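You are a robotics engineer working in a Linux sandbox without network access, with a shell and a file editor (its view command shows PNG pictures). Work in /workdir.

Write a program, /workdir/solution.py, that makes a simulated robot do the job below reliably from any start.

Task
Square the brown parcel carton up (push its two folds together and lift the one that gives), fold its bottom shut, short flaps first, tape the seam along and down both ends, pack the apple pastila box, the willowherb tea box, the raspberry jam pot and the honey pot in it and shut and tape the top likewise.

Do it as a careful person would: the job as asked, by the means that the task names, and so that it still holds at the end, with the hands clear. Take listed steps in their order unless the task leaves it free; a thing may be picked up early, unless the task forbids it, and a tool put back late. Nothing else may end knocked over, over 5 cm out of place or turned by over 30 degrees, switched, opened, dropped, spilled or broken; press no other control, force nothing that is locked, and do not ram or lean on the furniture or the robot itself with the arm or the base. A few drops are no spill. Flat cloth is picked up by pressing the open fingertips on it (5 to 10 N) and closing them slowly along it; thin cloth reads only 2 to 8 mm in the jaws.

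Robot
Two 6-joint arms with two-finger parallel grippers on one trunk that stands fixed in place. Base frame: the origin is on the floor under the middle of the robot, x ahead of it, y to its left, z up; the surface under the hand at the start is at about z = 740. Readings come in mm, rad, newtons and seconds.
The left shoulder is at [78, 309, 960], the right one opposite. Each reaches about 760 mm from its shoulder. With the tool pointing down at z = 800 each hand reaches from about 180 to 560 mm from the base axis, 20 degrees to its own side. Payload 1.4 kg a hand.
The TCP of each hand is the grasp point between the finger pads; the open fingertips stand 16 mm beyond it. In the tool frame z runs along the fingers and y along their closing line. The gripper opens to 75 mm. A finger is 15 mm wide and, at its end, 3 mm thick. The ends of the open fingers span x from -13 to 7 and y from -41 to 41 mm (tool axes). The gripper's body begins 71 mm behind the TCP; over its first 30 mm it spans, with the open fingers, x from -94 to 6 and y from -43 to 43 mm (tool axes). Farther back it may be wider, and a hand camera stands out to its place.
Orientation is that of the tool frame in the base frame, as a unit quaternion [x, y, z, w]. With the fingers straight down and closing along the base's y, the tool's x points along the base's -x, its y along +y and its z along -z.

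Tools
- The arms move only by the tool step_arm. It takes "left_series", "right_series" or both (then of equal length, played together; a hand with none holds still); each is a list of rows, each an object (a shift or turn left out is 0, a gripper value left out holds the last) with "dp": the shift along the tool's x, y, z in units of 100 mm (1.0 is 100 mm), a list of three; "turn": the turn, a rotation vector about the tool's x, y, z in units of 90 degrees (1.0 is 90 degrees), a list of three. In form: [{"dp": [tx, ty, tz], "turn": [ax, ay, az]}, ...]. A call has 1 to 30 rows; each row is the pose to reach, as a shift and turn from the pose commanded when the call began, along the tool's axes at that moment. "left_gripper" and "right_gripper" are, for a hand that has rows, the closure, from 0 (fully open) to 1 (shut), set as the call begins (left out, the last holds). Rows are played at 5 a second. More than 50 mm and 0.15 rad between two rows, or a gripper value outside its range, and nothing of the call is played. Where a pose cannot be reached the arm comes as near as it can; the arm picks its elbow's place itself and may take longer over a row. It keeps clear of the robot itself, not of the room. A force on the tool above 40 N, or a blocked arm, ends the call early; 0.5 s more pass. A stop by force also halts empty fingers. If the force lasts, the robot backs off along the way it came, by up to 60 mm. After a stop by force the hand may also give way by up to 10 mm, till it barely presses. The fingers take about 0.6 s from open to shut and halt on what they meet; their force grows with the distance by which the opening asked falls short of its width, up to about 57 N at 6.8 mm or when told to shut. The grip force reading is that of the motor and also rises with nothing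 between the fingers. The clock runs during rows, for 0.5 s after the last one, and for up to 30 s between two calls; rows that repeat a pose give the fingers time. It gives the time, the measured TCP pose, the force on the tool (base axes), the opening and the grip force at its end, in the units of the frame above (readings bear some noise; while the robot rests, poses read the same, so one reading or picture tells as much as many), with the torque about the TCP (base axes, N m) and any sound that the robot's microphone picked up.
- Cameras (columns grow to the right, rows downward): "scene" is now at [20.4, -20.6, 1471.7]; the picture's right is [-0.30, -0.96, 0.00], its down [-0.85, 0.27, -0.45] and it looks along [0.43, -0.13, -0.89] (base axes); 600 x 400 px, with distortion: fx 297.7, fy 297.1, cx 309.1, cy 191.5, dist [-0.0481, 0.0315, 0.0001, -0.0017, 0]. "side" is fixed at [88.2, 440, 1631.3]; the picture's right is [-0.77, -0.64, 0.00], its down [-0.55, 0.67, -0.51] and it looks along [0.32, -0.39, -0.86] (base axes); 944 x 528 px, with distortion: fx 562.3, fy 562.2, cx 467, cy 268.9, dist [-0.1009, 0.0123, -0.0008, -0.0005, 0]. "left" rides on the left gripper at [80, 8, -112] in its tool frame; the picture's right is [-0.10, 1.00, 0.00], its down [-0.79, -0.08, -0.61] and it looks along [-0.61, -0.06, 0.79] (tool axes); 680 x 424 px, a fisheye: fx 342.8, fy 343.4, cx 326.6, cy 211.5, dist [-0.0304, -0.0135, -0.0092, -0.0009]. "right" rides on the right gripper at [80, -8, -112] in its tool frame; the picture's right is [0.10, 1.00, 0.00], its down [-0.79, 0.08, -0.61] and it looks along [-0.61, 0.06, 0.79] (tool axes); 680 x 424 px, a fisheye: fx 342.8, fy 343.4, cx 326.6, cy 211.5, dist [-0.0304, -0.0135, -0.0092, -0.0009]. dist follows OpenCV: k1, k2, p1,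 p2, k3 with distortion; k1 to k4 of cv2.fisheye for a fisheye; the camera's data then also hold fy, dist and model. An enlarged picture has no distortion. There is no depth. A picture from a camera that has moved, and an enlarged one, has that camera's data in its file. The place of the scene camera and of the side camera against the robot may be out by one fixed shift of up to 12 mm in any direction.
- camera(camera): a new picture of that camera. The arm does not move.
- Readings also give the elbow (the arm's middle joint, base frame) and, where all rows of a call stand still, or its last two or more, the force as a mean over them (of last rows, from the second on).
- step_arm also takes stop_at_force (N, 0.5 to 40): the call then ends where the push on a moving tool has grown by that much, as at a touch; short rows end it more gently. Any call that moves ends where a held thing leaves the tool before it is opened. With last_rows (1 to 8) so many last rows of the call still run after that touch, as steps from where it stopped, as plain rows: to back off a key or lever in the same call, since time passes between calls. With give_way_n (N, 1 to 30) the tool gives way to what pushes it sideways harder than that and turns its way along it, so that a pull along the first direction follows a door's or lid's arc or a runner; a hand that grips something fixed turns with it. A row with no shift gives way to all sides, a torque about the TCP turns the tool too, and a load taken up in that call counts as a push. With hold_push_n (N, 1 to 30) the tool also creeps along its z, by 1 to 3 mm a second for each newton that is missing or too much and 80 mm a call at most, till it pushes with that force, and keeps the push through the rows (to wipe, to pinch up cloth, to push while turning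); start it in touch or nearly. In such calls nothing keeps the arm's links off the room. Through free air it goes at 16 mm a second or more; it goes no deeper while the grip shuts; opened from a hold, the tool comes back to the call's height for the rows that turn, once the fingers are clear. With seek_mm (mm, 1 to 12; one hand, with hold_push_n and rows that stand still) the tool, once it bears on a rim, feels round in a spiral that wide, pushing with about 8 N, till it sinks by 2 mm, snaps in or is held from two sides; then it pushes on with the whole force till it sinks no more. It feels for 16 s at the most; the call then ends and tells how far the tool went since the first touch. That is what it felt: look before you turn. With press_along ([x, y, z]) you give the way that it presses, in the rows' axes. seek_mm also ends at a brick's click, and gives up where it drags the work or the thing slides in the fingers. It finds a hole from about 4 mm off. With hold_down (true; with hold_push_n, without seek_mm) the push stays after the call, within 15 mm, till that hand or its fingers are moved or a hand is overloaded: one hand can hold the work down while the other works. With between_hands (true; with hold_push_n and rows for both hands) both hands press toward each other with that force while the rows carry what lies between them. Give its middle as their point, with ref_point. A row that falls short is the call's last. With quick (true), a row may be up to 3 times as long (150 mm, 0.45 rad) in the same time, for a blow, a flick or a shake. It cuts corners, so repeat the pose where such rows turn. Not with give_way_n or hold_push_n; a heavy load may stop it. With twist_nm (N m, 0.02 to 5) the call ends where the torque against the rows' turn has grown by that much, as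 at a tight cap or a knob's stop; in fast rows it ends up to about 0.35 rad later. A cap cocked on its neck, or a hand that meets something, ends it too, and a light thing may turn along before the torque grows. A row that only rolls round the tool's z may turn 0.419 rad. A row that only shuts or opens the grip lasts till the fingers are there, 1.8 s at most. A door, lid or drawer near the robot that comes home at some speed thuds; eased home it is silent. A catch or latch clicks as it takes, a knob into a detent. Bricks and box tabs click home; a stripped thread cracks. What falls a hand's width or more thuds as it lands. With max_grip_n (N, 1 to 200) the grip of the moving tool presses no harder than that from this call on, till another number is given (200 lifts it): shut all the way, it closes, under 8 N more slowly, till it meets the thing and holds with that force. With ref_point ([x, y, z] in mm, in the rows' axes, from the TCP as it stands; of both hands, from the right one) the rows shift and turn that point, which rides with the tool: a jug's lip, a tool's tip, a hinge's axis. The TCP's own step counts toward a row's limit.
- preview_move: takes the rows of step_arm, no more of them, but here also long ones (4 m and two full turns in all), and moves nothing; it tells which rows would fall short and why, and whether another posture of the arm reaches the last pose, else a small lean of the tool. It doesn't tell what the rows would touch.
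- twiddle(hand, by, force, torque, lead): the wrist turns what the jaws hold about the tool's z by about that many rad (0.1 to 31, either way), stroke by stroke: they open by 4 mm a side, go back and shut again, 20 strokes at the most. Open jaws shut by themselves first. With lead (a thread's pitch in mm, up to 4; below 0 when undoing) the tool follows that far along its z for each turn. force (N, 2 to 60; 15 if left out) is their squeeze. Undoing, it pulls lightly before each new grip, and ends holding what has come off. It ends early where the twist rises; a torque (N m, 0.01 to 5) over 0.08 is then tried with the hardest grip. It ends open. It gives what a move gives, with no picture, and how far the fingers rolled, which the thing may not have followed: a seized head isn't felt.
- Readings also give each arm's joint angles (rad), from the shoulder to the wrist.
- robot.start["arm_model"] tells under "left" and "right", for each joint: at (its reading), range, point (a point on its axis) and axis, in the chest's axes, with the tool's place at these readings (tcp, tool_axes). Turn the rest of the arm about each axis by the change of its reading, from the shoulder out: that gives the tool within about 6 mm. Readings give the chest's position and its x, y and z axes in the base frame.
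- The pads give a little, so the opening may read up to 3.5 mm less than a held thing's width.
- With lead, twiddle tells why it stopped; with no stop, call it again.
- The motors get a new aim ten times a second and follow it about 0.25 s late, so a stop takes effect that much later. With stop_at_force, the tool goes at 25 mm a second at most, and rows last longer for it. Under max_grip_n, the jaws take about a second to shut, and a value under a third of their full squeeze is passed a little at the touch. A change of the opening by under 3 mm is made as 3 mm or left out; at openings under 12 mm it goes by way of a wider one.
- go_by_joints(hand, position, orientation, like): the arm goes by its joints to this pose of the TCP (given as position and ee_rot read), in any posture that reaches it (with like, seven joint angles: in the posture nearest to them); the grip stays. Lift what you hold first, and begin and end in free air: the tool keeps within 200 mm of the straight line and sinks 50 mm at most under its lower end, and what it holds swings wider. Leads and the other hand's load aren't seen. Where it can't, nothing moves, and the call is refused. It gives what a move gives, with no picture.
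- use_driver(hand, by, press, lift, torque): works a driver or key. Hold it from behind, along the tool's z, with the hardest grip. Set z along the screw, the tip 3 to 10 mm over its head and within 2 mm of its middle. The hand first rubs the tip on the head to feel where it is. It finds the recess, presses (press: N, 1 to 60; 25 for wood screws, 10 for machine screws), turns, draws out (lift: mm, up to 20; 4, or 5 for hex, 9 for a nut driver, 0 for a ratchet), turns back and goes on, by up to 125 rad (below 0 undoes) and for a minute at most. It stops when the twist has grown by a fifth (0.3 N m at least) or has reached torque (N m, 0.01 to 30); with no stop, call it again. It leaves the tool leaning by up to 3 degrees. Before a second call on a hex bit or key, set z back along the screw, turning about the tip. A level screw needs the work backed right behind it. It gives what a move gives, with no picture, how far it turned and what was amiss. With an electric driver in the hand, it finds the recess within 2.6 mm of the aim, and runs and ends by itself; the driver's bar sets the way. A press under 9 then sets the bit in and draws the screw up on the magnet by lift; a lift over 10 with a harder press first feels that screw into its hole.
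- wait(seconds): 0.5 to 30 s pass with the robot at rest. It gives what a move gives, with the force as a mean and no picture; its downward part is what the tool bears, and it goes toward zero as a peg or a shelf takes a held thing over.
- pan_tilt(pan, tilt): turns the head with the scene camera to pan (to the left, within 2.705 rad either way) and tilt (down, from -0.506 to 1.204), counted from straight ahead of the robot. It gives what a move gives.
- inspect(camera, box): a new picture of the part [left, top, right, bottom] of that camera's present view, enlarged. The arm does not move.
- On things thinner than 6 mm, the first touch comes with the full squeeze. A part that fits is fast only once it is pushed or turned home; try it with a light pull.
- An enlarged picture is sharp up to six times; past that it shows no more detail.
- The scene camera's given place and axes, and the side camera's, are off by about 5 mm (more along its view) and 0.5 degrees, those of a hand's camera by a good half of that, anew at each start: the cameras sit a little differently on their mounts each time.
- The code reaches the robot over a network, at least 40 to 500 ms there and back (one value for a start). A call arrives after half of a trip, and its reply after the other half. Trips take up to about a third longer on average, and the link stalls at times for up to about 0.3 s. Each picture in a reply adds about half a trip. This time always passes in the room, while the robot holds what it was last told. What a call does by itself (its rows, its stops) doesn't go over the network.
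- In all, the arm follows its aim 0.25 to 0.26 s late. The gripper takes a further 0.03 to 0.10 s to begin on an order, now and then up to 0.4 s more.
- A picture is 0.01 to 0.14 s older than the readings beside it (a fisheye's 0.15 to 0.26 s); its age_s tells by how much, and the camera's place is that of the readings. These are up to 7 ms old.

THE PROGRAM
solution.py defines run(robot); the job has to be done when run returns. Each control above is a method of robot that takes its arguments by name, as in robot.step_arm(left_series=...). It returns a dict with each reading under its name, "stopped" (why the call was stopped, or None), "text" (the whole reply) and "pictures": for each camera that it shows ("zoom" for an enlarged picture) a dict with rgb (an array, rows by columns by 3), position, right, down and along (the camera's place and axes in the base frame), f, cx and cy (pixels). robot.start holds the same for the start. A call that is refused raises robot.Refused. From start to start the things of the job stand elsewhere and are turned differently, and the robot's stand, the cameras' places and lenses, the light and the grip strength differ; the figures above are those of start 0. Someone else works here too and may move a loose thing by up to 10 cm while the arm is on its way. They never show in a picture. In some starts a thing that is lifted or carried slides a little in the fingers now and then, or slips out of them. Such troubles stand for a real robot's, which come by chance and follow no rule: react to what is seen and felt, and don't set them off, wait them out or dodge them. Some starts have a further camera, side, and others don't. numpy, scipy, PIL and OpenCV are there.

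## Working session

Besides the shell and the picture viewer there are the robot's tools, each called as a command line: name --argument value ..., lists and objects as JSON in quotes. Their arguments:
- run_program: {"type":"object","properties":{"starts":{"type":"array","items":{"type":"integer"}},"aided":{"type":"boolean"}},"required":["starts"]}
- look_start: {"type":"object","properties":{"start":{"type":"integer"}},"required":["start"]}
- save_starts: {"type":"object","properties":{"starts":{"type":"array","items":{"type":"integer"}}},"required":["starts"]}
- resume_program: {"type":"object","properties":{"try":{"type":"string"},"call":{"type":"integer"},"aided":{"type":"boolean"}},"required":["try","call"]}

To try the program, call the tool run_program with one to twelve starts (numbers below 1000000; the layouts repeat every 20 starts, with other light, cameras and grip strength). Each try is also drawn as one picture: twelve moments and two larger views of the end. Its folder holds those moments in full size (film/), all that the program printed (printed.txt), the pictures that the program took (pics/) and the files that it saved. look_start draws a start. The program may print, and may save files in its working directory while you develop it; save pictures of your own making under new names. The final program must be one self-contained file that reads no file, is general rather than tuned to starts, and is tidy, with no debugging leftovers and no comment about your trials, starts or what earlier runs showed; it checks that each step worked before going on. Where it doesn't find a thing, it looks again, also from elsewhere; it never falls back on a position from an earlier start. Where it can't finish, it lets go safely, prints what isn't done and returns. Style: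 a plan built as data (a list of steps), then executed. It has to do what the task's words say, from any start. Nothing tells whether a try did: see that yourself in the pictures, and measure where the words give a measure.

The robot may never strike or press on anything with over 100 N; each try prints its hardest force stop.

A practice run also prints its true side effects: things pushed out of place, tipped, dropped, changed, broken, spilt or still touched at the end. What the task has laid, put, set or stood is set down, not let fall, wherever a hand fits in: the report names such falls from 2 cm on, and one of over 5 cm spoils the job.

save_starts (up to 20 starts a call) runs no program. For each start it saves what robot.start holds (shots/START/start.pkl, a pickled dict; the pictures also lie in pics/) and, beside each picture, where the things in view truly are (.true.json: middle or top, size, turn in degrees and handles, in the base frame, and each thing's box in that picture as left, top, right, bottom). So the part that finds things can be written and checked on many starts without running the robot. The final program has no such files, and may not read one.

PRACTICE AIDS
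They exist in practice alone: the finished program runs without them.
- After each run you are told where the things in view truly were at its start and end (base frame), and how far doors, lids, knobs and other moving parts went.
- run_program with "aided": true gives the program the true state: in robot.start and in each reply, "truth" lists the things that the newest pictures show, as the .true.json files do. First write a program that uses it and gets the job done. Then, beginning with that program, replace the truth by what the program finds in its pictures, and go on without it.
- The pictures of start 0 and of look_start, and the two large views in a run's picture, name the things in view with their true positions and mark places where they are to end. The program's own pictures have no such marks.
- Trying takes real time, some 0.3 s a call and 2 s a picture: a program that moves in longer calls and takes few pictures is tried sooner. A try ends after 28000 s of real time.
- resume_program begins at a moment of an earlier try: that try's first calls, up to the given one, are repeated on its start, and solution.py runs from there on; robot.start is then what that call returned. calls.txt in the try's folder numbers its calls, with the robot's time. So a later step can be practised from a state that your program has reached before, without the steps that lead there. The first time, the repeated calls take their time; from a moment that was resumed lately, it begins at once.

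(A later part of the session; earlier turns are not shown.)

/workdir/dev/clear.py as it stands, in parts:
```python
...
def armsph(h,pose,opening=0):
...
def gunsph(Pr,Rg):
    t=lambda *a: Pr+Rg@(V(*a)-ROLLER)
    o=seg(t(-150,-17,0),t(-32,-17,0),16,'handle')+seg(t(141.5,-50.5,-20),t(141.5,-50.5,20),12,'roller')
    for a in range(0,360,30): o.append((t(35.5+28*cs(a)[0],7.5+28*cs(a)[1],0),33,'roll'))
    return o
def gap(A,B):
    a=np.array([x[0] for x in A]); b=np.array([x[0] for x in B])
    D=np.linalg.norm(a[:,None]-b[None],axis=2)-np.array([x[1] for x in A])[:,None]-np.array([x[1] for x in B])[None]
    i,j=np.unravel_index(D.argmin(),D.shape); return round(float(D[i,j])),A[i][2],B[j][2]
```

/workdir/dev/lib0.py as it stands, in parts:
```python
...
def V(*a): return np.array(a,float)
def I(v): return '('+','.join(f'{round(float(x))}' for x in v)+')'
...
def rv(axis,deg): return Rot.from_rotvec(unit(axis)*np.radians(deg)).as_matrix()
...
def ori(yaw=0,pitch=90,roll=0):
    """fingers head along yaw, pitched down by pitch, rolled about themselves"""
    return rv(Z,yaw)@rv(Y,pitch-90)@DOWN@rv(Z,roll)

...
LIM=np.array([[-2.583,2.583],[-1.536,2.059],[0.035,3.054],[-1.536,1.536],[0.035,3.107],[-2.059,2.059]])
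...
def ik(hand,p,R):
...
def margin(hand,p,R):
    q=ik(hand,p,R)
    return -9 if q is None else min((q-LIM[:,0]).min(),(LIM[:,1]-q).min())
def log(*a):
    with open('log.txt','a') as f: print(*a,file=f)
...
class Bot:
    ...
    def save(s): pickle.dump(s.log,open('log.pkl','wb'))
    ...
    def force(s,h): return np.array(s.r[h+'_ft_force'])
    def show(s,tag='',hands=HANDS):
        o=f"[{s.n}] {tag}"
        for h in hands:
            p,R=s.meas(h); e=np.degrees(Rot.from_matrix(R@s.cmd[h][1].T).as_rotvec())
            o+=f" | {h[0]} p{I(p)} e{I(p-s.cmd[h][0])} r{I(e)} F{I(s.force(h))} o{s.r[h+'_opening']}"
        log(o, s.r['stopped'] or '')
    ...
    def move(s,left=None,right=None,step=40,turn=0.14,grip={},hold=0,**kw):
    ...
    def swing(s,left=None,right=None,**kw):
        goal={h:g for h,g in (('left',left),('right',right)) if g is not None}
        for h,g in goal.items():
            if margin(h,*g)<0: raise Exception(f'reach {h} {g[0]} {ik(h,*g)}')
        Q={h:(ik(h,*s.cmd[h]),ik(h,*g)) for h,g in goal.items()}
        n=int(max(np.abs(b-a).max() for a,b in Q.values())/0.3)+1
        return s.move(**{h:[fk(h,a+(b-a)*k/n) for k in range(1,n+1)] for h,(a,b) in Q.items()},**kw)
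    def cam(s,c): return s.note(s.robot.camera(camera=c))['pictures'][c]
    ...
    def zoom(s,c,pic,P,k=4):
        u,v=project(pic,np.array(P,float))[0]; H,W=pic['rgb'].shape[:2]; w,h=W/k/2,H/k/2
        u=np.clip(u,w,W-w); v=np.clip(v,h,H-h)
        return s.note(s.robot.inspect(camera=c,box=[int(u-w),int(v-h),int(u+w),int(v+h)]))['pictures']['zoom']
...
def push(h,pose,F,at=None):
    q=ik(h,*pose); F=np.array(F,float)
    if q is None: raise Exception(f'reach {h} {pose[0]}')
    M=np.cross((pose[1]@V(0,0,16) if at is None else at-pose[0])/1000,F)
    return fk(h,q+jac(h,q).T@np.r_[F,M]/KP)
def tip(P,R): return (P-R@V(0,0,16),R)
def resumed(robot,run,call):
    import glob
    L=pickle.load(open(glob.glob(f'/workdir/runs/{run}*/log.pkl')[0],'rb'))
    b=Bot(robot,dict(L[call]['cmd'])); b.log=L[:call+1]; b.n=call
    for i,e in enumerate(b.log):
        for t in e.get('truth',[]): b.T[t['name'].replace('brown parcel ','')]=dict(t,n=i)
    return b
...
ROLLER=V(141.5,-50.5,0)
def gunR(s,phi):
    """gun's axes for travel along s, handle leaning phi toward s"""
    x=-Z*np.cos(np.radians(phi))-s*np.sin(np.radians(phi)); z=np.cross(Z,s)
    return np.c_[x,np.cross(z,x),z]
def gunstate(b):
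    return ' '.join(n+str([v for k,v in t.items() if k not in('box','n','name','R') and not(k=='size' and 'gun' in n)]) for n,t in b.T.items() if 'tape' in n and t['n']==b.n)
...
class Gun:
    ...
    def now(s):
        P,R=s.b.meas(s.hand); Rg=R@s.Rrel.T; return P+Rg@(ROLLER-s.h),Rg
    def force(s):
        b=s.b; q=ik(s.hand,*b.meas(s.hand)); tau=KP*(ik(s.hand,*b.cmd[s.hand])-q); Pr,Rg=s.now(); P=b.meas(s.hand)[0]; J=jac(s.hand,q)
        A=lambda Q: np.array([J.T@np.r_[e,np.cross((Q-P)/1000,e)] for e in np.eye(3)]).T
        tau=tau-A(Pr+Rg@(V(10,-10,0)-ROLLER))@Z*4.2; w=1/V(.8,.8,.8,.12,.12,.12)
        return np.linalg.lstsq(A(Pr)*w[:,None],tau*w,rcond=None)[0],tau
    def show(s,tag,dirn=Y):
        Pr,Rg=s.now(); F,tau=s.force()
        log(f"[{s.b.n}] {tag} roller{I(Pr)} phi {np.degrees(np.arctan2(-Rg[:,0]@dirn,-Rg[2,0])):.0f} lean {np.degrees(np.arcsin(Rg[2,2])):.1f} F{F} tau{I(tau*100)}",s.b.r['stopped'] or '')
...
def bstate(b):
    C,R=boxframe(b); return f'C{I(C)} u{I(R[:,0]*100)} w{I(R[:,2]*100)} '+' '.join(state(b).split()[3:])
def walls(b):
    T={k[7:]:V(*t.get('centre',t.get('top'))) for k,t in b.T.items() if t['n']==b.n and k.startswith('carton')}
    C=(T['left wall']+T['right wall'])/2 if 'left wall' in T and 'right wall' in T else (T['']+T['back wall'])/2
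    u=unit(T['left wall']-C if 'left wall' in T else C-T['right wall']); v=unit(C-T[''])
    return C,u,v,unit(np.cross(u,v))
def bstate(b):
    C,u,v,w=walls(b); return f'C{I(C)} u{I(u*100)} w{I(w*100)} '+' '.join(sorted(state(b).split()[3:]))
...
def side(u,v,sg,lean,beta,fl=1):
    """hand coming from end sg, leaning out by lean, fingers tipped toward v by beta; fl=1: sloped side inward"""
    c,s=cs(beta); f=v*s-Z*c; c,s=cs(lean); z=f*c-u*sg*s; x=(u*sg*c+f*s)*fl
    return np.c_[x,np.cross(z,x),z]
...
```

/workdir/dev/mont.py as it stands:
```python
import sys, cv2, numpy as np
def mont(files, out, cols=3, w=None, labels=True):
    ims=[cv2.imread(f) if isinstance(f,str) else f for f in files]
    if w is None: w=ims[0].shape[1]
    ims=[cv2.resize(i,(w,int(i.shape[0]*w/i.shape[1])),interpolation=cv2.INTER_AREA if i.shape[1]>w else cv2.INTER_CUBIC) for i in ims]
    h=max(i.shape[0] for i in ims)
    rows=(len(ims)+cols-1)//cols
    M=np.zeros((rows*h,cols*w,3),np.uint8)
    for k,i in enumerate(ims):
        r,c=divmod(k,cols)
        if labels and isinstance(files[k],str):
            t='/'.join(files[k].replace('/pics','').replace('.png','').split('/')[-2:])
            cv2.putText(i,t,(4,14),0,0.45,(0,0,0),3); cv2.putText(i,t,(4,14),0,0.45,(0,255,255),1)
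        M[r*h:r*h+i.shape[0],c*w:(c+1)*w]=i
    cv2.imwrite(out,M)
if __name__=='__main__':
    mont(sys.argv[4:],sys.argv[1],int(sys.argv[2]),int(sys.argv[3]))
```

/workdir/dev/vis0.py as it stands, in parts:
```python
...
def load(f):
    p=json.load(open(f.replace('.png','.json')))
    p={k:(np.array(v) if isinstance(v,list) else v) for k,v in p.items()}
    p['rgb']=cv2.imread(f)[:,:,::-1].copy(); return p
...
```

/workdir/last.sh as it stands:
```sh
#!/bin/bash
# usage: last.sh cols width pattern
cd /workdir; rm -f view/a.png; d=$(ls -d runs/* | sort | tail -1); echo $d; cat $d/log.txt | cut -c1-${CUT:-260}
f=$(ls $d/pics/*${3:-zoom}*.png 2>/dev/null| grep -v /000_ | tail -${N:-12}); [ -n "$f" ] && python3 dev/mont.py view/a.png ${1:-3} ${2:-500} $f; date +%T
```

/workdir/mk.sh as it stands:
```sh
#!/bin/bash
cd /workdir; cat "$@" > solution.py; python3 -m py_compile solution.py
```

View /workdir/view/a.png

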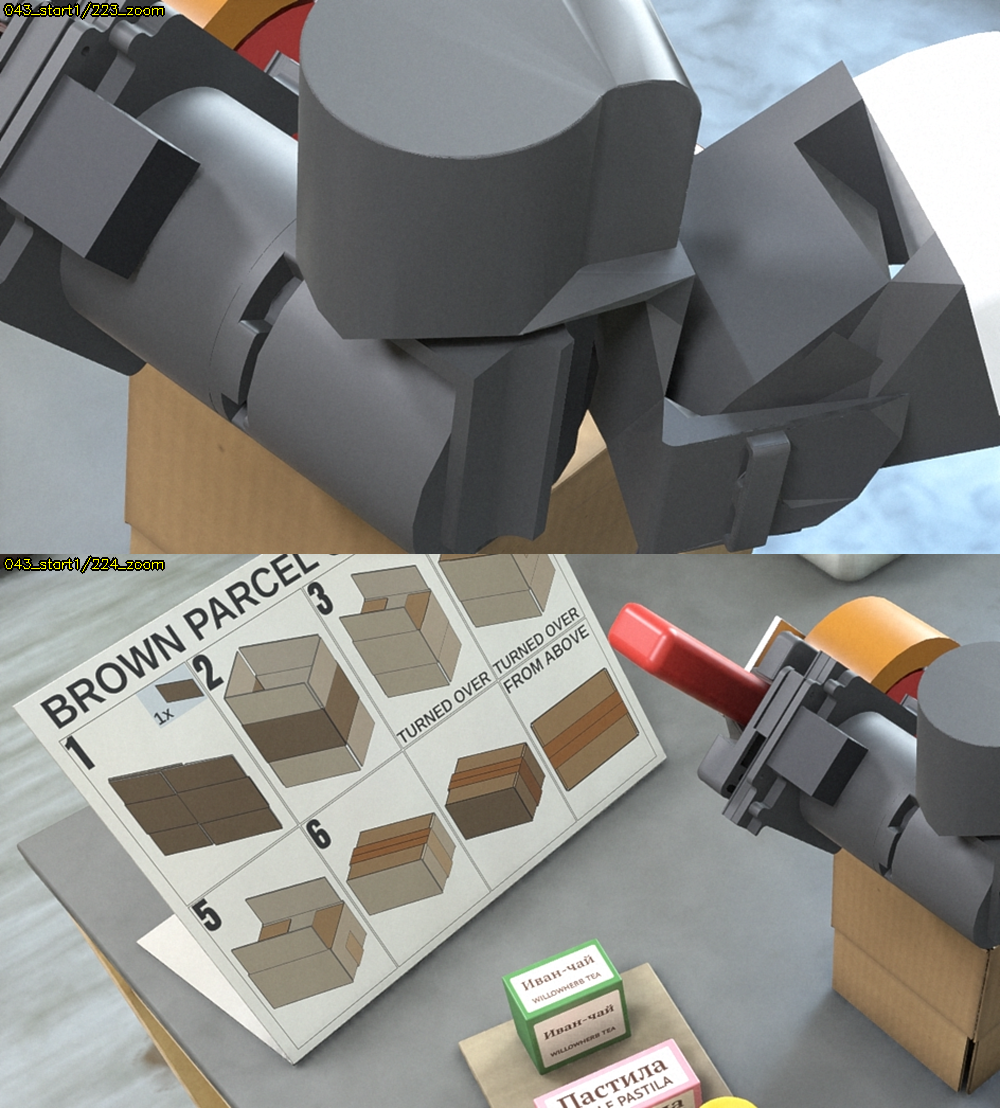

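```bash
cd /workdir && cat > /tmp/s1.py <<'E'
exec(open('dev/lib0.py').read()); exec(open('dev/clear.py').read())
from scipy.optimize import differential_evolution
h,Rrel=pickle.load(open('runs/038_start1/grasp.pkl','rb')); print(h,Rrel)
for C,yaw in ((V(422,-202,915),0),(V(390,-170,915),0),(V(390,-170,915),20),(V(380,-130,915),30),(V(390,-170,845),20),(V(422,-202,845),0)):
    u=rv(Z,yaw)@Y; v=np.cross(u,Z); T=C
    for path in ([(92,12,60),(116,0,60),(116,-50,60)],[(92,12,60),(116,0,60),(116,-50,60),(120,-50,30)],[(0,12,0),(50,12,30),(92,12,60),(116,0,60),(116,-50,60),(120,-50,30)]):
        S=[]; m=9
        for d,z,f in path:
            Rg=gunR(u,f); P=T+u*d+Z*z; pose=(P+Rg@(h-ROLLER),Rg@Rrel); m=min(m,margin('right',*pose)); S+=gunsph(P,Rg)+armsph('right',pose,22)
        a=np.array([x[0] for x in S]); ra=np.array([x[1] for x in S])
        def f(x,show=False):
            pose=tip(T+u*x[0]+v*x[1],ori(*x[2:]))
            mg=margin('left',*pose)
            if mg<.15: return 200-mg
            A=armsph('left',pose); b=np.array([x[0] for x in A]); rb=np.array([x[1] for x in A])
            low=min(p[2]-r-T[2] for p,r,n in A if n!='finger')
            g=(np.linalg.norm(a[:,None]-b[None],axis=2)-ra[:,None]-rb[None]).min()
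            if show: print(I(C),yaw,len(path),f'rm {m:.2f}',I(x),gap(A,S),f'mg {mg:.2f} low {low:.0f}',ik('left',*pose))
            return -min(g,low*4)
        r=differential_evolution(f,[(-30,80),(-50,50),(-130,0),(25,85),(-150,150)],maxiter=25,popsize=10,seed=1,polish=False); f(r.x,1)
E
python3 /tmp/s1.py
```

```text
[-43.8 -18.9  -4. ] [[ 1.  0. -0.]
 [ 0. -1. -0.]
 [-0.  0. -1.]]
(422,-202,915) 0 3 rm 0.44 (16,-49,-61,54,-24) (15, 'fore', 'fore') mg 0.81 low 5 [-1.   0.8  1.   0.7  1.6 -0.3]
(422,-202,915) 0 4 rm 0.44 (6,-46,-54,55,-19) (5, 'plate', 'roll') mg 0.74 low 5 [-1.   0.9  0.9  0.8  1.5 -0.4]
(422,-202,915) 0 6 rm 0.44 (56,40,-68,60,-95) (-28, 'wrist', 'roll') mg 0.50 low 5 [-0.7  1.1  0.6  1.   1.8 -1.2]
(390,-170,915) 0 3 rm 0.35 (0,-22,-43,57,-34) (20, 'fore', 'fore') mg 0.78 low 5 [-1.   0.7  1.1  0.8  1.4 -0.8]
(390,-170,915) 0 4 rm 0.35 (-28,-31,-60,53,-28) (14, 'upper', 'wrist') mg 0.87 low 5 [-1.   0.8  1.1  0.7  1.6 -0.4]
(390,-170,915) 0 6 rm 0.35 (45,49,-71,60,-89) (-18, 'stalk', 'roll') mg 0.62 low 5 [-0.7  0.9  0.9  0.9  1.8 -1.1]
(390,-170,915) 20 3 rm 0.45 (-27,-33,-26,42,-31) (31, 'fore', 'plate') mg 1.03 low 5 [-1.1  0.7  1.3  0.4  1.1 -1. ]
(390,-170,915) 20 4 rm 0.45 (44,-50,-6,51,13) (19, 'plate', 'roll') mg 0.56 low 5 [-1.2  0.8  1.   1.   1.  -0.7]
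(390,-170,915) 20 6 rm 0.45 (67,49,-101,31,-50) (20, 'finger', 'roller') mg 0.62 low 5 [-0.6  0.8  1.3  0.6  2.5  0.1]
(380,-130,915) 30 3 rm 0.42 (-20,-39,-33,43,10) (27, 'upper', 'plate') mg 1.14 low 5 [-1.1  0.6  1.4  0.4  1.2 -0.2]
(380,-130,915) 30 4 rm 0.42 (-28,-26,-84,55,43) (7, 'fore', 'heel') mg 0.83 low 5 [-1.   0.7  1.2  0.7  1.9  1.2]
(380,-130,915) 30 6 rm 0.42 (66,50,-97,31,-58) (20, 'finger', 'roller') mg 0.62 low 5 [-0.5  0.6  1.6  0.4  2.5 -0.1]
(390,-170,845) 20 3 rm 0.18 (-30,-44,-39,50,-14) (45, 'wrist', 'roll') mg 1.09 low 35 [-1.1  0.9  1.2  0.4  1.3 -0.6]
(390,-170,845) 20 4 rm 0.18 (-10,-38,-49,71,107) (26, 'fore', 'plate') mg 0.46 low 42 [-1.1  1.   0.9  0.9  1.5  1.6]
(390,-170,845) 20 6 rm 0.18 (68,49,-107,33,-61) (20, 'finger', 'roller') mg 0.58 low 14 [-0.6  1.   1.1  0.7  2.5  0.1]
(422,-202,845) 0 3 rm 0.41 (17,-16,-47,60,-21) (15, 'fore', 'fore') mg 0.72 low 43 [-0.9  1.1  0.8  0.8  1.5 -0.5]
(422,-202,845) 0 4 rm 0.41 (-19,-49,-86,48,1) (9, 'fore', 'fore') mg 0.99 low 27 [-1.   1.   1.   0.5  1.9  0.4]
(422,-202,845) 0 6 rm 0.35 (54,44,-66,62,-81) (-21, 'stalk', 'roll') mg 0.58 low 37 [-0.7  1.2  0.6  0.9  1.8 -1. ]
```

```bash
cd /workdir && cat > dev/e30.py <<'E'
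def run(robot):
    b=resumed(robot,'040',164); q=b.cam('side')
    g=Gun(b,*pickle.load(open('/workdir/runs/038_start1/grasp.pkl','rb'))); g.dq=b.log[164]['dq']
    C,u,v,w=walls(b); T=C+Z*54; RL=ori(-50,50,-45)
    def go(d,z,phi,n,F):
        e=g.step(T+u*d+Z*z,gunR(u,phi),n,F); F,tau=g.force(); Rg=g.now()[1]
        log(f'[{b.n}] {d},{z},{phi} e{I(e)} lean {np.degrees(np.arcsin(Rg[2,2])):.0f} F{F}',I(walls(b)[0]),I(walls(b)[3]*100),b.r['stopped'] or '')
    b.swing(left=(V(250,480,950),ori(20,80)))
    for f in (30,60,85): go(92,12,f,-Z,3)
    go(99,12,85,-Z,3); go(110,14,85,None,0); go(122,0,85,None,0)
    b.swing(left=(V(330,250,1150),ori(-20,40,-20)))
    b.swing(left=tip(T+u*10-v*20+Z*130,RL))
    b.move(left=tip(T+u*10-v*20+Z*3,RL),step=20); b.move(left=push('left',tip(T+u*10-v*20,RL),-Z*11)); b.show(); log(bstate(b))
    go(116,-8,85,-u,1)
    for z in (-8,-20,-35,-50,-58): go(116,z,85,-u,4)
    b.zoom('side',q,T+u*100,4)
    go(120,-55,85,None,0)
    b.move(left=tip(T+u*10-v*20+Z*130,RL)); b.swing(left=(V(330,250,1150),ori(-20,40,-20))); b.swing(left=(V(250,480,950),ori(20,80)))
    go(150,-40,60,None,0); go(180,-10,30,None,0); go(180,40,0,None,0)
    b.move(right=g.pose(T-u*200+Z*60,gunR(u,0)))
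    b.zoom('side',q,T+u*60,4)
    P=V(370,-620,764)+rv(Z,42)@V(80,17.3,5); RG=rv(Z,42)
    b.swing(right=g.pose(P+RG@ROLLER+Z*120,RG)); b.move(right=g.pose(P+RG@ROLLER+Z*10,RG),step=20); b.move(right=(P+RG@g.h-Z*4,RG@g.Rrel),step=8); b.show('down',['right'])
    b.move(grip=dict(right=.2),hold=2); b.move(right=(P+RG@g.h+Z*120,RG@g.Rrel)); b.cam('side'); log(gunstate(b),bstate(b))
    b.save()
E
./mk.sh dev/lib0.py dev/e30.py
```

```text
(no output)
```

resume_program --try "040_start1" --call 164 --aided true

```text
start 1: the program crashed; ended at 322 s after 9 calls; force stops 0; side effects: parcel gun is still touched; picture: runs/044_start1/film.png
truly, at the start (base frame, mm): brown parcel carton middle [449.0, -173.0, 742.0], turned -90.0 degrees; apple pastila box middle [503.0, 98.0, 765.0], turned -104.0 degrees; brown parcel carton inside top [404.0, -173.0, 813.0], turned -90.0 degrees; willowherb tea box middle [584.0, 79.0, 783.0], turned -104.0 degrees; raspberry jam pot middle [428.0, 162.0, 785.0], turned -104.0 degrees; honey pot middle [407.0, 76.0, 785.0], turned -104.0 degrees; brown parcel carton left bottom flap middle [366.0, -143.0, 748.0], turned to 0.0 degrees (shut 90.0, open 0.0); brown parcel carton front bottom flap middle [362.0, -173.0, 742.0], turned to 0.0 degrees (shut 90.0, open 0.0); brown parcel carton left wall middle [449.0, -143.0, 748.0], turned to 2.0 degrees (shut 90.0, open 0.0); brown parcel carton back bottom flap middle [362.0, -313.0, 751.0], turned to 0.0 degrees (shut 90.0, open 0.0); brown parcel carton back wall middle [448.0, -313.0, 751.0], turned to 178.0 degrees (shut 90.0, open 0.0); brown parcel carton left top flap middle [531.0, -143.0, 748.0], turned to 0.0 degrees (shut 90.0, open 0.0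); brown parcel carton front top flap middle [535.0, -174.0, 742.0], turned to 0.0 degrees (shut 90.0, open 0.0); brown parcel carton back top flap middle [535.0, -313.0, 751.0], turned to 0.0 degrees (shut 90.0, open 0.0); parcel goods board middle [495.0, 100.0, 744.0], turned -104.0 degrees
truly, at the end (base frame, mm): brown parcel carton middle [349.0, -212.0, 861.0], turned -90.0 degrees; apple pastila box middle [503.0, 98.0, 765.0], turned -104.0 degrees; brown parcel carton inside top [421.0, -212.0, 906.0], turned -90.0 degrees; willowherb tea box middle [584.0, 79.0, 783.0], turned -104.0 degrees; raspberry jam pot middle [428.0, 162.0, 785.0], turned -104.0 degrees; honey pot middle [407.0, 76.0, 785.0], turned -104.0 degrees; red tape gun middle [426.0, 62.0, 968.0], turned -90.0 degrees; parcel goods board middle [495.0, 100.0, 744.0], turned -104.0 degrees; brown parcel carton left wall middle [422.0, -110.0, 861.0], turned to 89.9 degrees (shut 90.0, open 0.0); brown parcel carton left bottom flap middle [421.0, -146.0, 908.0], turned to 90.0 degrees (shut 90.0, open 0.0); brown parcel carton left top flap middle [422.0, -110.0, 779.0], turned to 0.0 degrees (shut 90.0, open 0.0); brown parcel carton back bottom flap middle [457.0, -212.0, 912.0], turned to 90.3 degrees (shut 90.0, open 0.0); brown parcel carton front bottom flap middle [385.0, -212.0, 912.0], turned to 90.3 degrees (shut 90.0, open 0.0); brown parcel carton back wall middle [493.0, -212.0, 861.0], turned to 90.1 degrees (shut 90.0, open 0.0); brown parcel carton back top flap middle [492.0, -212.0, 775.0], turned to 1.5 degrees (shut 90.0, open 0.0); brown parcel carton front top flap middle [349.0, -212.0, 775.0], turned to 0.5 degrees (shut 90.0, open 0.0)
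truly, parts that move: brown parcel carton left bottom flap turns from 90 (shut) to 0 (open) degrees: 0 at the start, 0 to 90 on the way, 90 at the end; brown parcel carton front bottom flap turns from 90 (shut) to 0 (open) degrees: 0 at the start, 0 to 90.3 on the way, 90.3 at the end; brown parcel carton left wall turns from 90 (shut) to 0 (open) degrees: 2 at the start, 2 to 89.9 on the way, 89.9 at the end; brown parcel carton back bottom flap turns from 90 (shut) to 0 (open) degrees: 0 at the start, 0 to 90.3 on the way, 90.3 at the end; brown parcel carton back wall turns from 90 (shut) to 0 (open) degrees: 178 at the start, 90.1 to 178 on the way, 90.1 at the end; brown parcel carton left top flap turns from 90 (shut) to 0 (open) degrees: 0 at the start, 0 to 0 on the way, 0 at the end; brown parcel carton front top flap turns from 90 (shut) to 0 (open) degrees: 0 at the start, 0 to 0.5 on the way, 0.5 at the end; brown parcel carton back top flap turns from 90 (shut) to 0 (open) degrees: 0 at the start, 0 to 1.6 on the way, 1.5 at the end
Traceback (most recent call last):
  File "solution.py", line 233, in run
    b.swing(left=tip(T+u*10-v*20+Z*130,RL))
    ~~~~~~~^^^^^^^^^^^^^^^^^^^^^^^^^^^^^^^^
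  File "solution.py", line 113, in swing
    if margin(h,*g)<0: raise Exception(f'reach {h} {g[0]} {ik(h,*g)}')
                       ^^^^^^^^^^^^^^^^^^^^^^^^^^^^^^^^^^^^^^^^^^^^^^^
Exception: reach left [ 394.4 -184.8 1057.3] None
```

```bash
cd /workdir && CUT=200 ./last.sh 2 700
```

```text
runs/044_start1
[167] 92,12,30 e(1,6,0) lean -0 F[-1.  -0.2 -2.2] (421,-202,861) (0,0,-100) 
[168] 92,12,60 e(1,3,-1) lean 0 F[-1.2  0.5 -1.7] (421,-202,861) (0,0,-100) 
[169] 92,12,85 e(-1,0,0) lean 0 F[-0.9  1.  -2.8] (421,-202,861) (0,0,-100) 
[170] 99,12,85 e(0,3,-7) lean -0 F[-0.6  0.3 -1.7] (421,-208,861) (0,0,-100) 
[171] 110,14,85 e(1,0,-3) lean -0 F[-0.7  0.6  0.5] (421,-212,861) (0,0,-100) 
[172] 122,0,85 e(0,-1,0) lean -0 F[-0.6  0.4  0.2] (421,-212,861) (0,0,-100) 
10:19:10
```

View /workdir/view/a.png

```text
The path /workdir/view/a.png does not exist. Please provide a valid path.
```

```bash
cd /workdir
python3 dev/mont.py view/a.png 3 520 $(for i in 2 3 4 5 6 7 8 9 10; do ls shots/$i/pics/*scene.png; done); cat dev/e17.py | head -40; cat runs/016*/log.txt | cut -c1-170; cat runs/026*/log.txt | cut -c1-150; grep -l "026" dev/*.py; tail -22 runs/026*/solution.py
```

```text
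def run(robot):
    b=resumed(robot,'028',55); p=b.cam('scene')
    C,u,v,w=walls(b); 
    def short(a,r,off=4,u=Y,v=X):
        Q=rv(Z,np.degrees(np.arctan2(v[1],v[0]))); RL=Q@ori(-90,52); RR=Q@rv(Y,-18)@ori(90,55,180) if a<=90 else rv(X,25)@ori(0,68)
        c,s=cs(a); d=101.75-r*s+off*c; z=47+r*c+off*s
        return tip(C+u*d+Z*z,RL),tip(C-u*d+Z*z,RR)
    def go(L,**k): b.move(left=[l[0] for l in L],right=[l[1] for l in L],**k)
    go([short(0,48,45,u,v)],grip=dict(left=.15,right=.15))
    go([short(0,48,3,u,v)],step=10); b.show(); log(bstate(b))
    go([short(10,48,0,u,v)],step=10); b.show(); log(bstate(b))
    for a in (25,45,70,90):
        go([short(a,48,0)],step=12); b.show(a); log(bstate(b))
    b.zoom('scene',p,C+Z*50,2.0)
    if b.T['carton left bottom flap']['now']>40 or not hasattr(robot,'twiddle'):
        go([short(a,50) for a in (60,30,10)],step=20); log(b.r['clock'],bstate(b))
        b.note(robot.wait(seconds=10)); log(b.r['clock'],bstate(b))
        go([short(a,52,0) for a in range(30,141,22)],step=12,grip=dict(left=.9,right=.9)); b.show(140); log(bstate(b))
        go([short(a,50) for a in (91,60,30)],step=20); log(b.r['clock'],bstate(b))
        b.note(robot.wait(seconds=20)); log(b.r['clock'],bstate(b))
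        b.zoom('scene',p,C+Z*50,2.0)
    b.save()
[4]  | l p(439,-51,752) e(3,-1,12) r(0,-1,0) F(-2,2,4) o0.0 | r p(439,-434,756) e(3,-3,9) r(-1,0,0) F(0,-1,6) o0.0 
[5] h6 | l p(439,-52,752) e(3,3,10) r(0,-1,0) F(-3,4,4) o0.0 | r p(437,-433,757) e(1,-4,-3) r(-1,0,0) F(-1,0,-1) o0.0 
[6]  | l p(442,-64,752) e(5,21,11) r(2,1,1) F(-5,9,6) o0.0 | r p(437,-418,756) e(1,-17,-1) r(-2,0,0) F(1,-4,1) o0.0 
[7] 6 | l p(441,-64,752) e(14,22,5) r(3,0,3) F(0,8,8) o0.0 | r p(437,-417,761) e(10,-31,-1) r(-7,-2,0) F(-1,-5,0) o0.0 
c(449,-170,743) yaw-90 t1 lw=2 2.0
[8] 14 | l p(440,-67,754) e(16,61,-24) r(11,2,6) F(0,14,3) o0.0 | r p(436,-414,760) e(22,-70,-13) r(-16,-7,1) F(0,-13,2) o0.0 
c(449,-170,743) yaw-90 t1 lw=2 2.0
[9] h10 | l p(444,-61,752) e(8,-9,10) r(-2,-2,0) F(2,-1,2) o0.0 | r p(437,-425,765) e(1,1,0) r(-1,0,0) F(0,0,-1) o0.0 
[10]  | l p(442,-65,752) e(5,17,11) r(1,0,1) F(-4,8,6) o0.0 | r p(438,-418,758) e(1,-21,-3) r(-3,0,-1) F(1,-4,1) o0.0 
[11] 6 | l p(441,-65,752) e(14,19,5) r(3,0,3) F(1,6,7) o0.0 | r p(438,-417,764) e(11,-35,-2) r(-8,-3,0) F(-2,-5,0) o0.0 
c(450,-171,744) yaw-90 t1 lw=2 2.0
[12] 14 | l p(441,-67,754) e(16,58,-24) r(11,2,6) F(1,15,7) o0.0 | r p(438,-415,763) e(23,-73,-14) r(-17,-7,1) F(1,-14,0) o0.0 
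c(450,-171,744) yaw-90 t1 lw=2 2.0
[13] h13 | l p(444,-61,751) e(6,-8,9) r(-1,-1,0) F(-1,0,2) o0.0 | r p(436,-426,768) e(-1,1,1) r(-1,0,0) F(-2,2,0) o0.0 
[14]  | l p(442,-65,753) e(5,18,11) r(1,1,1) F(-1,8,7) o0.0 | r p(437,-419,763) e(0,-20,-2) r(-3,-1,-1) F(1,-5,0) o0.0 
[15] 6 | l p(441,-65,753) e(13,20,6) r(3,0,2) F(2,6,6) o0.0 | r p(436,-418,766) e(8,-34,-3) r(-8,-3,0) F(-1,-5,0) o0.0 
c(449,-171,744) yaw-90 t1 lw=2 2.0
[16] 14 | l p(441,-67,754) e(15,59,-24) r(11,2,6) F(-1,15,6) o0.0 | r p(435,-415,766) e(20,-72,-15) r(-17,-6,1) F(-1,-12,0) o0.0 
c(449,-171,743) yaw-90 t1 lw=2 2.0
[17] h16 | l p(444,-61,752) e(8,-8,10) r(-1,-1,0) F(2,0,4) o0.0 | r p(434,-429,772) e(-2,-2,1) r(-1,0,0) F(-1,2,1) o0.0 
[18]  | l p(442,-65,752) e(5,18,11) r(1,1,1) F(-5,9,7) o0.0 | r p(438,-418,764) e(1,-20,-4) r(-3,-1,0) F(0,-4,2) o0.0 
[19] 6 | l p(441,-65,752) e(14,20,5) r(3,0,3) F(1,7,6) o0.0 | r p(436,-418,770) e(9,-34,-3) r(-8,-3,0) F(-1,-4,0) o0.0 
c(449,-171,744) yaw-90 t1 lw=2 2.0
[20] 14 | l p(441,-67,754) e(16,59,-24) r(11,2,6) F(1,15,7) o0.0 | r p(435,-415,770) e(20,-72,-14) r(-16,-6,1) F(-1,-12,1) o0.0 
c(449,-171,742) yaw-90 t0 lw=4 4.3
[29]  | l p(432,-45,764) e(-5,8,-19) r(3,2,0) F(3,0,-2) o0.0 | r p(435,-290,897) e(2,-7,-1) r(-1,0,0) F(3,-3,1) o0.0 
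c(441,-155,747) yaw-88 t3 lw=82 rw=82
[30]  | l p(428,-137,770) e(-3,17,-11) r(3,2,1) F(-2,3,0) o0.0 | r p(431,-380,900) e(0,-6,-1) r(-2,0,0) F(-4,0,0) o0.0 
c(437,-245,754) yaw-89 t5 lw=84 rw=84
c(439,-243,742) yaw-88 t0 lw=88 rw=88
[33] 130 | r p(430,-256,863) e(4,3,10) r(2,-1,0) F(0,0,3) o0.0 
c(439,-243,742) yaw-88 t0 lw=133 rw=133
[34] 90 | r p(428,-348,903) e(-1,1,1) r(0,0,0) F(-3,2,0) o0.0 
c(435,-238,742) yaw-90 t0 lw=79 rw=79
[35] 150 | r p(437,-221,860) e(15,1,43) r(4,-3,-1) F(-3,-4,18) o0.0 
c(442,-246,742) yaw-90 t0 lw=135 rw=135
[36] 90 | r p(422,-341,903) e(0,3,1) r(0,0,0) F(-3,1,-1) o0.0 
c(424,-266,742) yaw-91 t0 lw=87 rw=87
[37] 168 | r p(445,-221,851) e(33,14,76) r(10,-7,-1) F(-4,-6,30) o0.0 
c(454,-253,742) yaw-91 t0 lw=135 rw=135
[38] 90 | r p(409,-348,902) e(-1,5,1) r(1,0,0) F(-4,0,-1) o0.0 
c(411,-299,742) yaw-92 t0 lw=95 rw=95
c(411,-299,742) yaw-92 t0 lw=91 rw=91
dev/e15.py
dev/e18.py
dev/sim.py
    def show(s,tag,dirn=Y):
        Pr,Rg=s.now(); F,tau=s.force()
        log(f"[{s.b.n}] {tag} roller{I(Pr)} phi {np.degrees(np.arctan2(-Rg[:,0]@dirn,-Rg[2,0])):.0f} lean {np.degrees(np.arcsin(Rg[2,2])):.1f} F{F} tau{I(tau*100)}",s.b.r['stopped'] or '')
def run(robot):
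    b=resumed(robot,'018',27); p=b.cam('scene')
    Rc,W=frame(b); RL=Rc@rv(X,-30)@ori(0,80); RR=Rc@rv(X,22)@ori(0,80); RL2=ori(-50,45,-40)
    lw=lambda: b.T['carton left wall']['now']
    def over(a,dz,dy=0):
        c,s=cs(a); return tip(W(-10,-100-140*c+dy,3.5+140*s+dz),RR)
    b.move(left=tip(W(-10,112,30),RL),right=over(88,0),step=10); b.show(); log(state(b))
    b.move(left=tip(W(-10,10,30),RL2),right=over(88,2,-90),step=10); b.show(); log(state(b))
    Rc,W=frame(b)
    b.move(right=over(92,-10),step=10)
    b.move(left=[tip(W(-30,130,30),RL2),tip(W(-110,200,160),RL2)],step=30); log(state(b))
    for m in (130,150,168):
        Rc,W=frame(b)
        b.move(right=[over(a,-12) for a in range(100,m,10)]+[over(m,-12)],step=12); b.show(m,['right']); log(state(b))
        b.move(right=[over(a,4) for a in range(m,89,-10)],step=12); b.show(90,['right']); log(state(b))
        if lw()>96: break
    b.move(right=over(90,50),step=12); log(state(b))
    b.zoom('scene',p,W(0,0,70),2.0)
    b.save()
```

View /workdir/view/a.png

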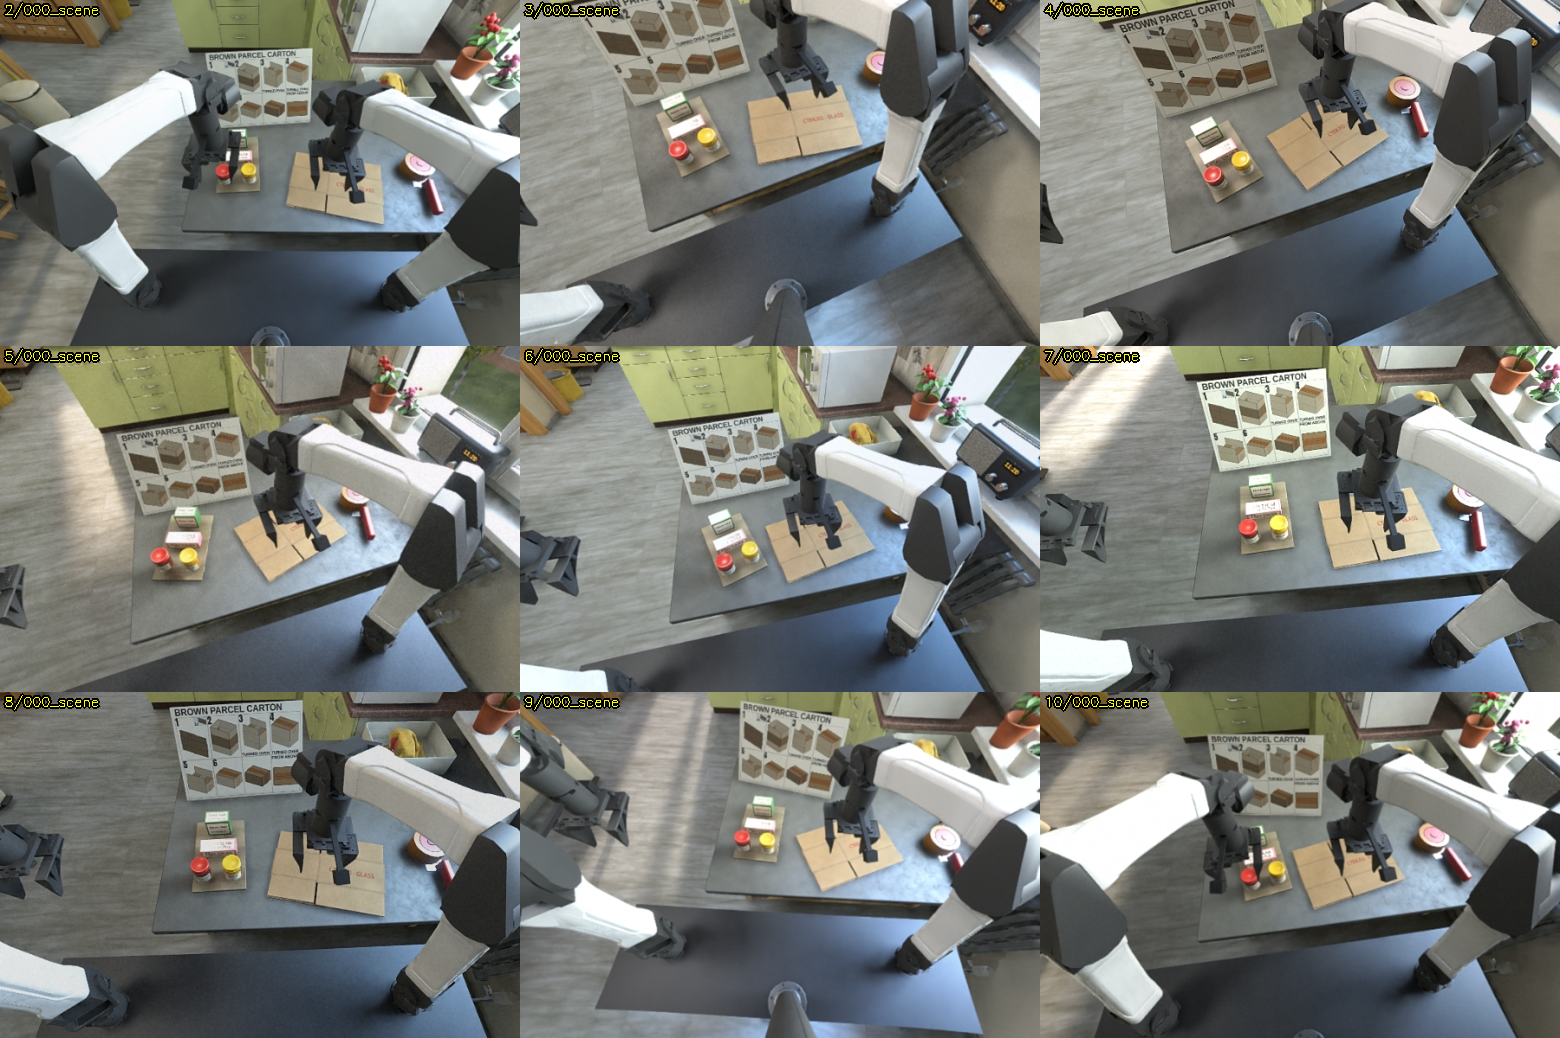

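```bash
cd /workdir && cat > /tmp/s2.py <<'E'
exec(open('dev/lib0.py').read()); exec(open('dev/clear.py').read())
h,Rrel=pickle.load(open('runs/038_start1/grasp.pkl','rb'))
def mg(hand,poses):
    m=9; ext=0
    for p in poses:
        q=ik(hand,*p)
        if q is None: return '  --  '
        m=min(m,(q-LIM[:,0]).min(),(LIM[:,1]-q).min())
        S=armsph(hand,p); ext=max(ext,max((min(170-(c[0]-r),860-(c[2]-r)) for c,r,n in S if n not in('upper',)),default=0))
    return f'{m:5.2f}'+('S' if ext>0 else ' ')
for zt in (915,845):
 print('x y yaw   shortL shortR holdR  long   shut   back   gunR   gunT   gunL   gap')
 for cx,cy,yaw in [(422,-202,0),(430,-170,10),(430,-170,20),(460,-170,20),(430,-200,20),(460,-140,20),(400,-200,20),(460,-170,30),(430,-200,30),(480,-170,25)]:
    u=rv(Z,yaw)@Y; v=np.cross(u,Z); T=V(cx,cy,zt)
    def gp(d,z,f): Rg=gunR(u,f); P=T+u*d+Z*z; return (P+Rg@(h-ROLLER),Rg@Rrel)
    back=tip(T+u*60+v*50,rv(Z,yaw)@ori(-118,32,-50))
    path=[(0,12,0),(50,12,30),(92,12,60),(116,0,60),(116,-50,60),(120,-50,30)]
    g=min(gap(armsph('left',back)[:],[s for s in gunsph(T+u*d+Z*z,gunR(u,f))+armsph('right',gp(d,z,f),22) if s[2]!='roller']) for d,z,f in path)
    print(cx,cy,yaw,
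      mg('left',[tip(T+u*d+Z*z,side(u,v,1,40,0,1)) for d,z in((125,50),(50,0),(60,-30),(110,90))]),
      mg('right',[tip(T-u*d+Z*z,side(u,v,-1,37,18,-1)) for d,z in((125,50),(50,0),(60,-30),(110,90))]),
      mg('right',[tip(T+u*d-v*12+Z*z,side(u,v,-1,37,18,-1)) for d,z in((55,0),(20,90))]),
      mg('left',[tip(T+u*d+v*72*s-(v*np.sin(np.radians(b*s))-Z*np.cos(np.radians(b)))*45,side(u,v,1,72,b*s)) for s in(1,-1) for b in(0,45,88) for d in (68,135) if not(d>100 and b>50)]),
      mg('left',[tip(T+u*55+Z*z,side(u,v,1,45,0)) for z in(0,75)]),mg('left',[back]),
      mg('right',[gp(-150,-55,0),gp(-116,15,0)]),mg('right',[gp(0,12,0),gp(92,12,60)]),mg('right',[gp(116,-50,60),gp(120,-50,30)]),g)
E
python3 /tmp/s2.py
```

```text
x y yaw   shortL shortR holdR  long   shut   back   gunR   gunT   gunL   gapTraceback (most recent call last):
  File "/tmp/s2.py", line 18, in <module>
    g=min(gap(armsph('left',back)[:],[s for s in gunsph(T+u*d+Z*z,gunR(u,f))+armsph('right',gp(d,z,f),22) if s[2]!='roller']) for d,z,f in path)
  File "/tmp/s2.py", line 18, in <genexpr>
    g=min(gap(armsph('left',back)[:],[s for s in gunsph(T+u*d+Z*z,gunR(u,f))+armsph('right',gp(d,z,f),22) if s[2]!='roller']) for d,z,f in path)
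              ~~~~~~^^^^^^^^^^^^^
  File "<string>", line 6, in armsph
TypeError: 'NoneType' object is not subscriptable
```

```bash
cd /workdir && python3 - <<'E'
s=open('/tmp/s2.py').read()
s=s.replace("    g=min(gap(","    g=None if ik('left',*back) is None else min(gap(")
open('/tmp/s2.py','w').write(s)
E
python3 /tmp/s2.py
```

```text
x y yaw   shortL shortR holdR  long   shut   back   gunR   gunT   gunL   gap
422 -202 0  0.34   0.21   0.46   0.22   0.49    --    0.38   0.47   0.44  None
430 -170 10  0.60   0.09   0.49   0.12   0.75    --    0.49   0.56   0.53  None
430 -170 20  0.73  -0.17   0.29   0.10   0.88   0.63   0.64   0.64   0.46  (0, 'fore', 'handle')
460 -170 20  0.67    --    0.24   0.16   0.80   0.52   0.73   0.70   0.48  (-30, 'fore', 'handle')
430 -200 20  0.70  -0.29   0.21   0.17   0.83   0.66   0.68   0.63   0.41  (-9, 'fore', 'handle')
460 -140 20  0.69  -0.22   0.31   0.09   0.84   0.60   0.72   0.72   0.54  (-14, 'fore', 'handle')
400 -200 20  0.76  -0.17   0.24   0.12   0.89   0.68   0.58   0.56   0.40  (12, 'fore', 'handle')
460 -170 30  0.76    --    0.01   0.16   0.89   0.73   0.70   0.66   0.38  (13, 'cam', 'roll')
430 -200 30  0.77    --    0.01   0.19   0.89   0.79   0.59   0.51   0.33  (13, 'cam', 'roll')
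480 -170 25  0.68    --    0.07   0.19   0.80   0.66   0.76   0.68   0.44  (-18, 'fore', 'handle')
x y yaw   shortL shortR holdR  long   shut   back   gunR   gunT   gunL   gap
422 -202 0  0.69   0.48   0.46   0.05   0.83    --    0.21   0.35   0.41  None
430 -170 10  0.88   0.36   0.58  -0.07   1.03    --    0.35   0.40   0.36  None
430 -170 20  1.01   0.12   0.55  -0.10   1.14   0.63   0.38   0.40   0.21  (13, 'cam', 'roll')
460 -170 20  0.95   0.01   0.50  -0.03   1.08   0.62   0.41   0.42   0.23  (11, 'fore', 'handle')
430 -200 20  0.98   0.02   0.47  -0.01   1.10   0.66   0.39   0.35   0.13  (13, 'cam', 'roll')
460 -140 20  0.97   0.11   0.57  -0.11   1.11   0.60   0.40   0.47   0.31  (6, 'fore', 'handle')
400 -200 20  1.03   0.10   0.51  -0.07   1.16   0.68   0.36   0.32   0.11  (13, 'cam', 'roll')
460 -170 30  1.04    --    0.27  -0.02   1.16   0.73   0.48   0.32   0.07  (13, 'cam', 'roll')
430 -200 30  1.05    --    0.27   0.01   1.16   0.79   0.45   0.27  -0.03  (13, 'cam', 'roll')
480 -170 25  0.97    --    0.34   0.02   1.08   0.66   0.47   0.38   0.17  (13, 'cam', 'roll')
```

```bash
cd /workdir && cat > /tmp/s3.py <<'E'
exec(open('dev/lib0.py').read()); exec(open('dev/clear.py').read())
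from scipy.optimize import differential_evolution
h,Rrel=pickle.load(open('runs/038_start1/grasp.pkl','rb'))
def mg(hand,poses):
    m=(9,0,0); ext=0
    for i,p in enumerate(poses):
        q=ik(hand,*p)
        if q is None: return '   --     '
        a=np.minimum(q-LIM[:,0],LIM[:,1]-q); m=min(m,(a.min(),i,a.argmin()+1))
        S=armsph(hand,p); ext=max(ext,max((min(170-(c[0]-r),860-(c[2]-r)) for c,r,n in S if n not in('upper',)),default=0))
    return f'{m[0]:5.2f}:{m[1]}j{m[2]}'+('S' if ext>0 else ' ')
for zt in (915,845):
 print('x y yaw     shortL     shortR     holdR      longB      longF      gunR       gunT       gunL   gap')
 for cx,cy,yaw in [(430,-200,10),(430,-230,10),(430,-200,20),(460,-200,20),(430,-230,20),(400,-240,20),(460,-220,15)]:
    u=rv(Z,yaw)@Y; v=np.cross(u,Z); T=V(cx,cy,zt)
    def gp(d,z,f): Rg=gunR(u,f); P=T+u*d+Z*z; return (P+Rg@(h-ROLLER),Rg@Rrel)
    path=[(0,12,40),(50,12,65),(92,14,75),(120,5,75),(116,-50,75)]
    S=[s for d,z,f in path for s in gunsph(T+u*d+Z*z,gunR(u,f))+armsph('right',gp(d,z,f),22) if s[2]!='roller']
    a=np.array([x[0] for x in S]); ra=np.array([x[1] for x in S])
    def f(x,show=False):
        pose=tip(T+u*x[0]+v*52,rv(Z,yaw)@ori(*x[1:])); m=margin('left',*pose)
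        if m<.3 or ik('left',pose[0]+V(15,-15,0),pose[1]) is None: return 200-m
        A=armsph('left',pose); low=min(p[2]-r-T[2] for p,r,n in A if n!='finger')
        A=[s for s in A if s[2]!='finger']; b=np.array([x[0] for x in A]); rb=np.array([x[1] for x in A])
        if show: return I(x),gap(A,S)
        return -min((np.linalg.norm(a[:,None]-b[None],axis=2)-ra[:,None]-rb[None]).min(),low*4)
    r=differential_evolution(f,[(-30,75),(-150,-40),(20,70),(-150,150)],maxiter=15,popsize=10,seed=1,polish=False)
    print(cx,cy,yaw,
      mg('left',[tip(T+u*d+Z*z,side(u,v,1,60,0,1)) for d,z in((125,50),(50,0),(110,90))]),
      mg('right',[tip(T-u*d+Z*z,side(u,v,-1,l,20,-1)) for d,z,l in((125,50,52),(85,35,45),(50,0,37))]),
      mg('right',[tip(T+u*d-v*12+Z*z,side(u,v,-1,37,18,-1)) for d,z in((55,0),(20,90))]),
      *[mg('left',[tip(T+u*d+v*72*s-(v*np.sin(np.radians(b*s))-Z*np.cos(np.radians(b)))*45,side(u,v,1,72,b*s)) for b,d in((0,135),(0,68),(45,135),(85,68))]) for s in (1,-1)],
      mg('right',[gp(-150,-55,0),gp(-116,15,0)]),mg('right',[gp(0,12,40),gp(92,12,75)]),mg('right',[gp(116,-50,75),gp(125,-50,30),gp(190,-10,30)]),*f(r.x,1) if r.fun<100 else '-')
E
python3 /tmp/s3.py
```

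```text
x y yaw     shortL     shortR     holdR      longB      longF      gunR       gunT       gunL   gap
430 -200 10  0.90:0j5  -0.17:0j4   0.40:1j4   0.23:3j4   0.41:3j5   0.53:0j3   0.54:1j5   0.41:0j4  (70,-101,37,-28) (-7, 'plate', 'roll')
430 -230 10  0.95:0j5  -0.32:0j4   0.32:1j4   0.29:3j4   0.46:3j5   0.58:0j3   0.52:1j4   0.34:0j4  (59,-96,37,-16) (-15, 'plate', 'roll')
430 -200 20  1.12:0j5     --       0.21:1j4   0.21:3j4   0.41:3j4   0.68:0j3   0.47:1j4   0.26:0j4  (-12,-91,35,-49) (-5, 'cam', 'roll')
460 -200 20  1.08:0j5     --       0.16:1j4   0.27:3j4   0.49:3j4   0.74:0j4   0.48:1j4   0.28:0j4  (1,-88,34,-55) (-11, 'stalk', 'roll')
430 -230 20  1.17:0j5     --       0.13:1j4   0.28:3j4   0.46:3j4   0.66:0j5   0.43:1j4   0.19:0j4  (58,-105,37,-21) (-3, 'plate', 'roll')
400 -240 20  1.16:0j3     --       0.13:1j4   0.26:3j4   0.41:3j4   0.58:0j5   0.41:1j4   0.15:0j4  (41,-119,24,-64) (5, 'cam', 'roll')
460 -220 15  1.00:0j5     --       0.21:1j4   0.32:3j4   0.52:3j5   0.73:0j4   0.50:1j4   0.31:0j4  (24,-85,34,-58) (-16, 'fore', 'handle')
x y yaw     shortL     shortR     holdR      longB      longF      gunR       gunT       gunL   gap
430 -200 10  0.90:0j5   0.05:0j4   0.67:1j4   0.04:3j4   0.40:3j4   0.35:0j4   0.33:1j4   0.22:0j4S (68,-105,37,-30) (-3, 'plate', 'roll')
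430 -230 10  0.95:0j5  -0.08:0j4   0.59:1j4   0.12:3j4   0.46:3j4   0.36:0j4   0.26:1j4   0.13:0j4S (73,-101,37,-16) (-9, 'plate', 'roll')
430 -200 20  0.98:0j3  -0.34:0j4   0.47:1j4   0.02:3j4   0.25:3j4   0.39:0j4   0.18:1j4   0.04:0j4S (66,-121,33,-46) (23, 'plate', 'roll')
460 -200 20  1.08:0j5     --       0.42:1j4   0.09:3j4   0.34:3j4   0.43:0j4   0.21:1j4   0.07:0j4S (-16,-91,32,-46) (-6, 'wrist', 'roll')
430 -230 20  1.08:0j3     --       0.39:1j4   0.11:3j4   0.31:3j4   0.41:0j4   0.11:1j4  -0.06:0j4S (-20,-95,28,-64) (0, 'fore', 'handle')
400 -240 20  1.01:0j3  -0.37:0j4   0.39:1j4   0.08:3j4   0.25:3j4   0.38:0j4   0.06:1j4  -0.12:0j4S (75,-124,29,-56) (23, 'cam', 'roll')
460 -220 15  1.00:0j5     --       0.47:1j4   0.15:3j4   0.45:3j4   0.41:0j4   0.24:1j4   0.10:0j4S (62,-98,36,-24) (-10, 'plate', 'roll')
```

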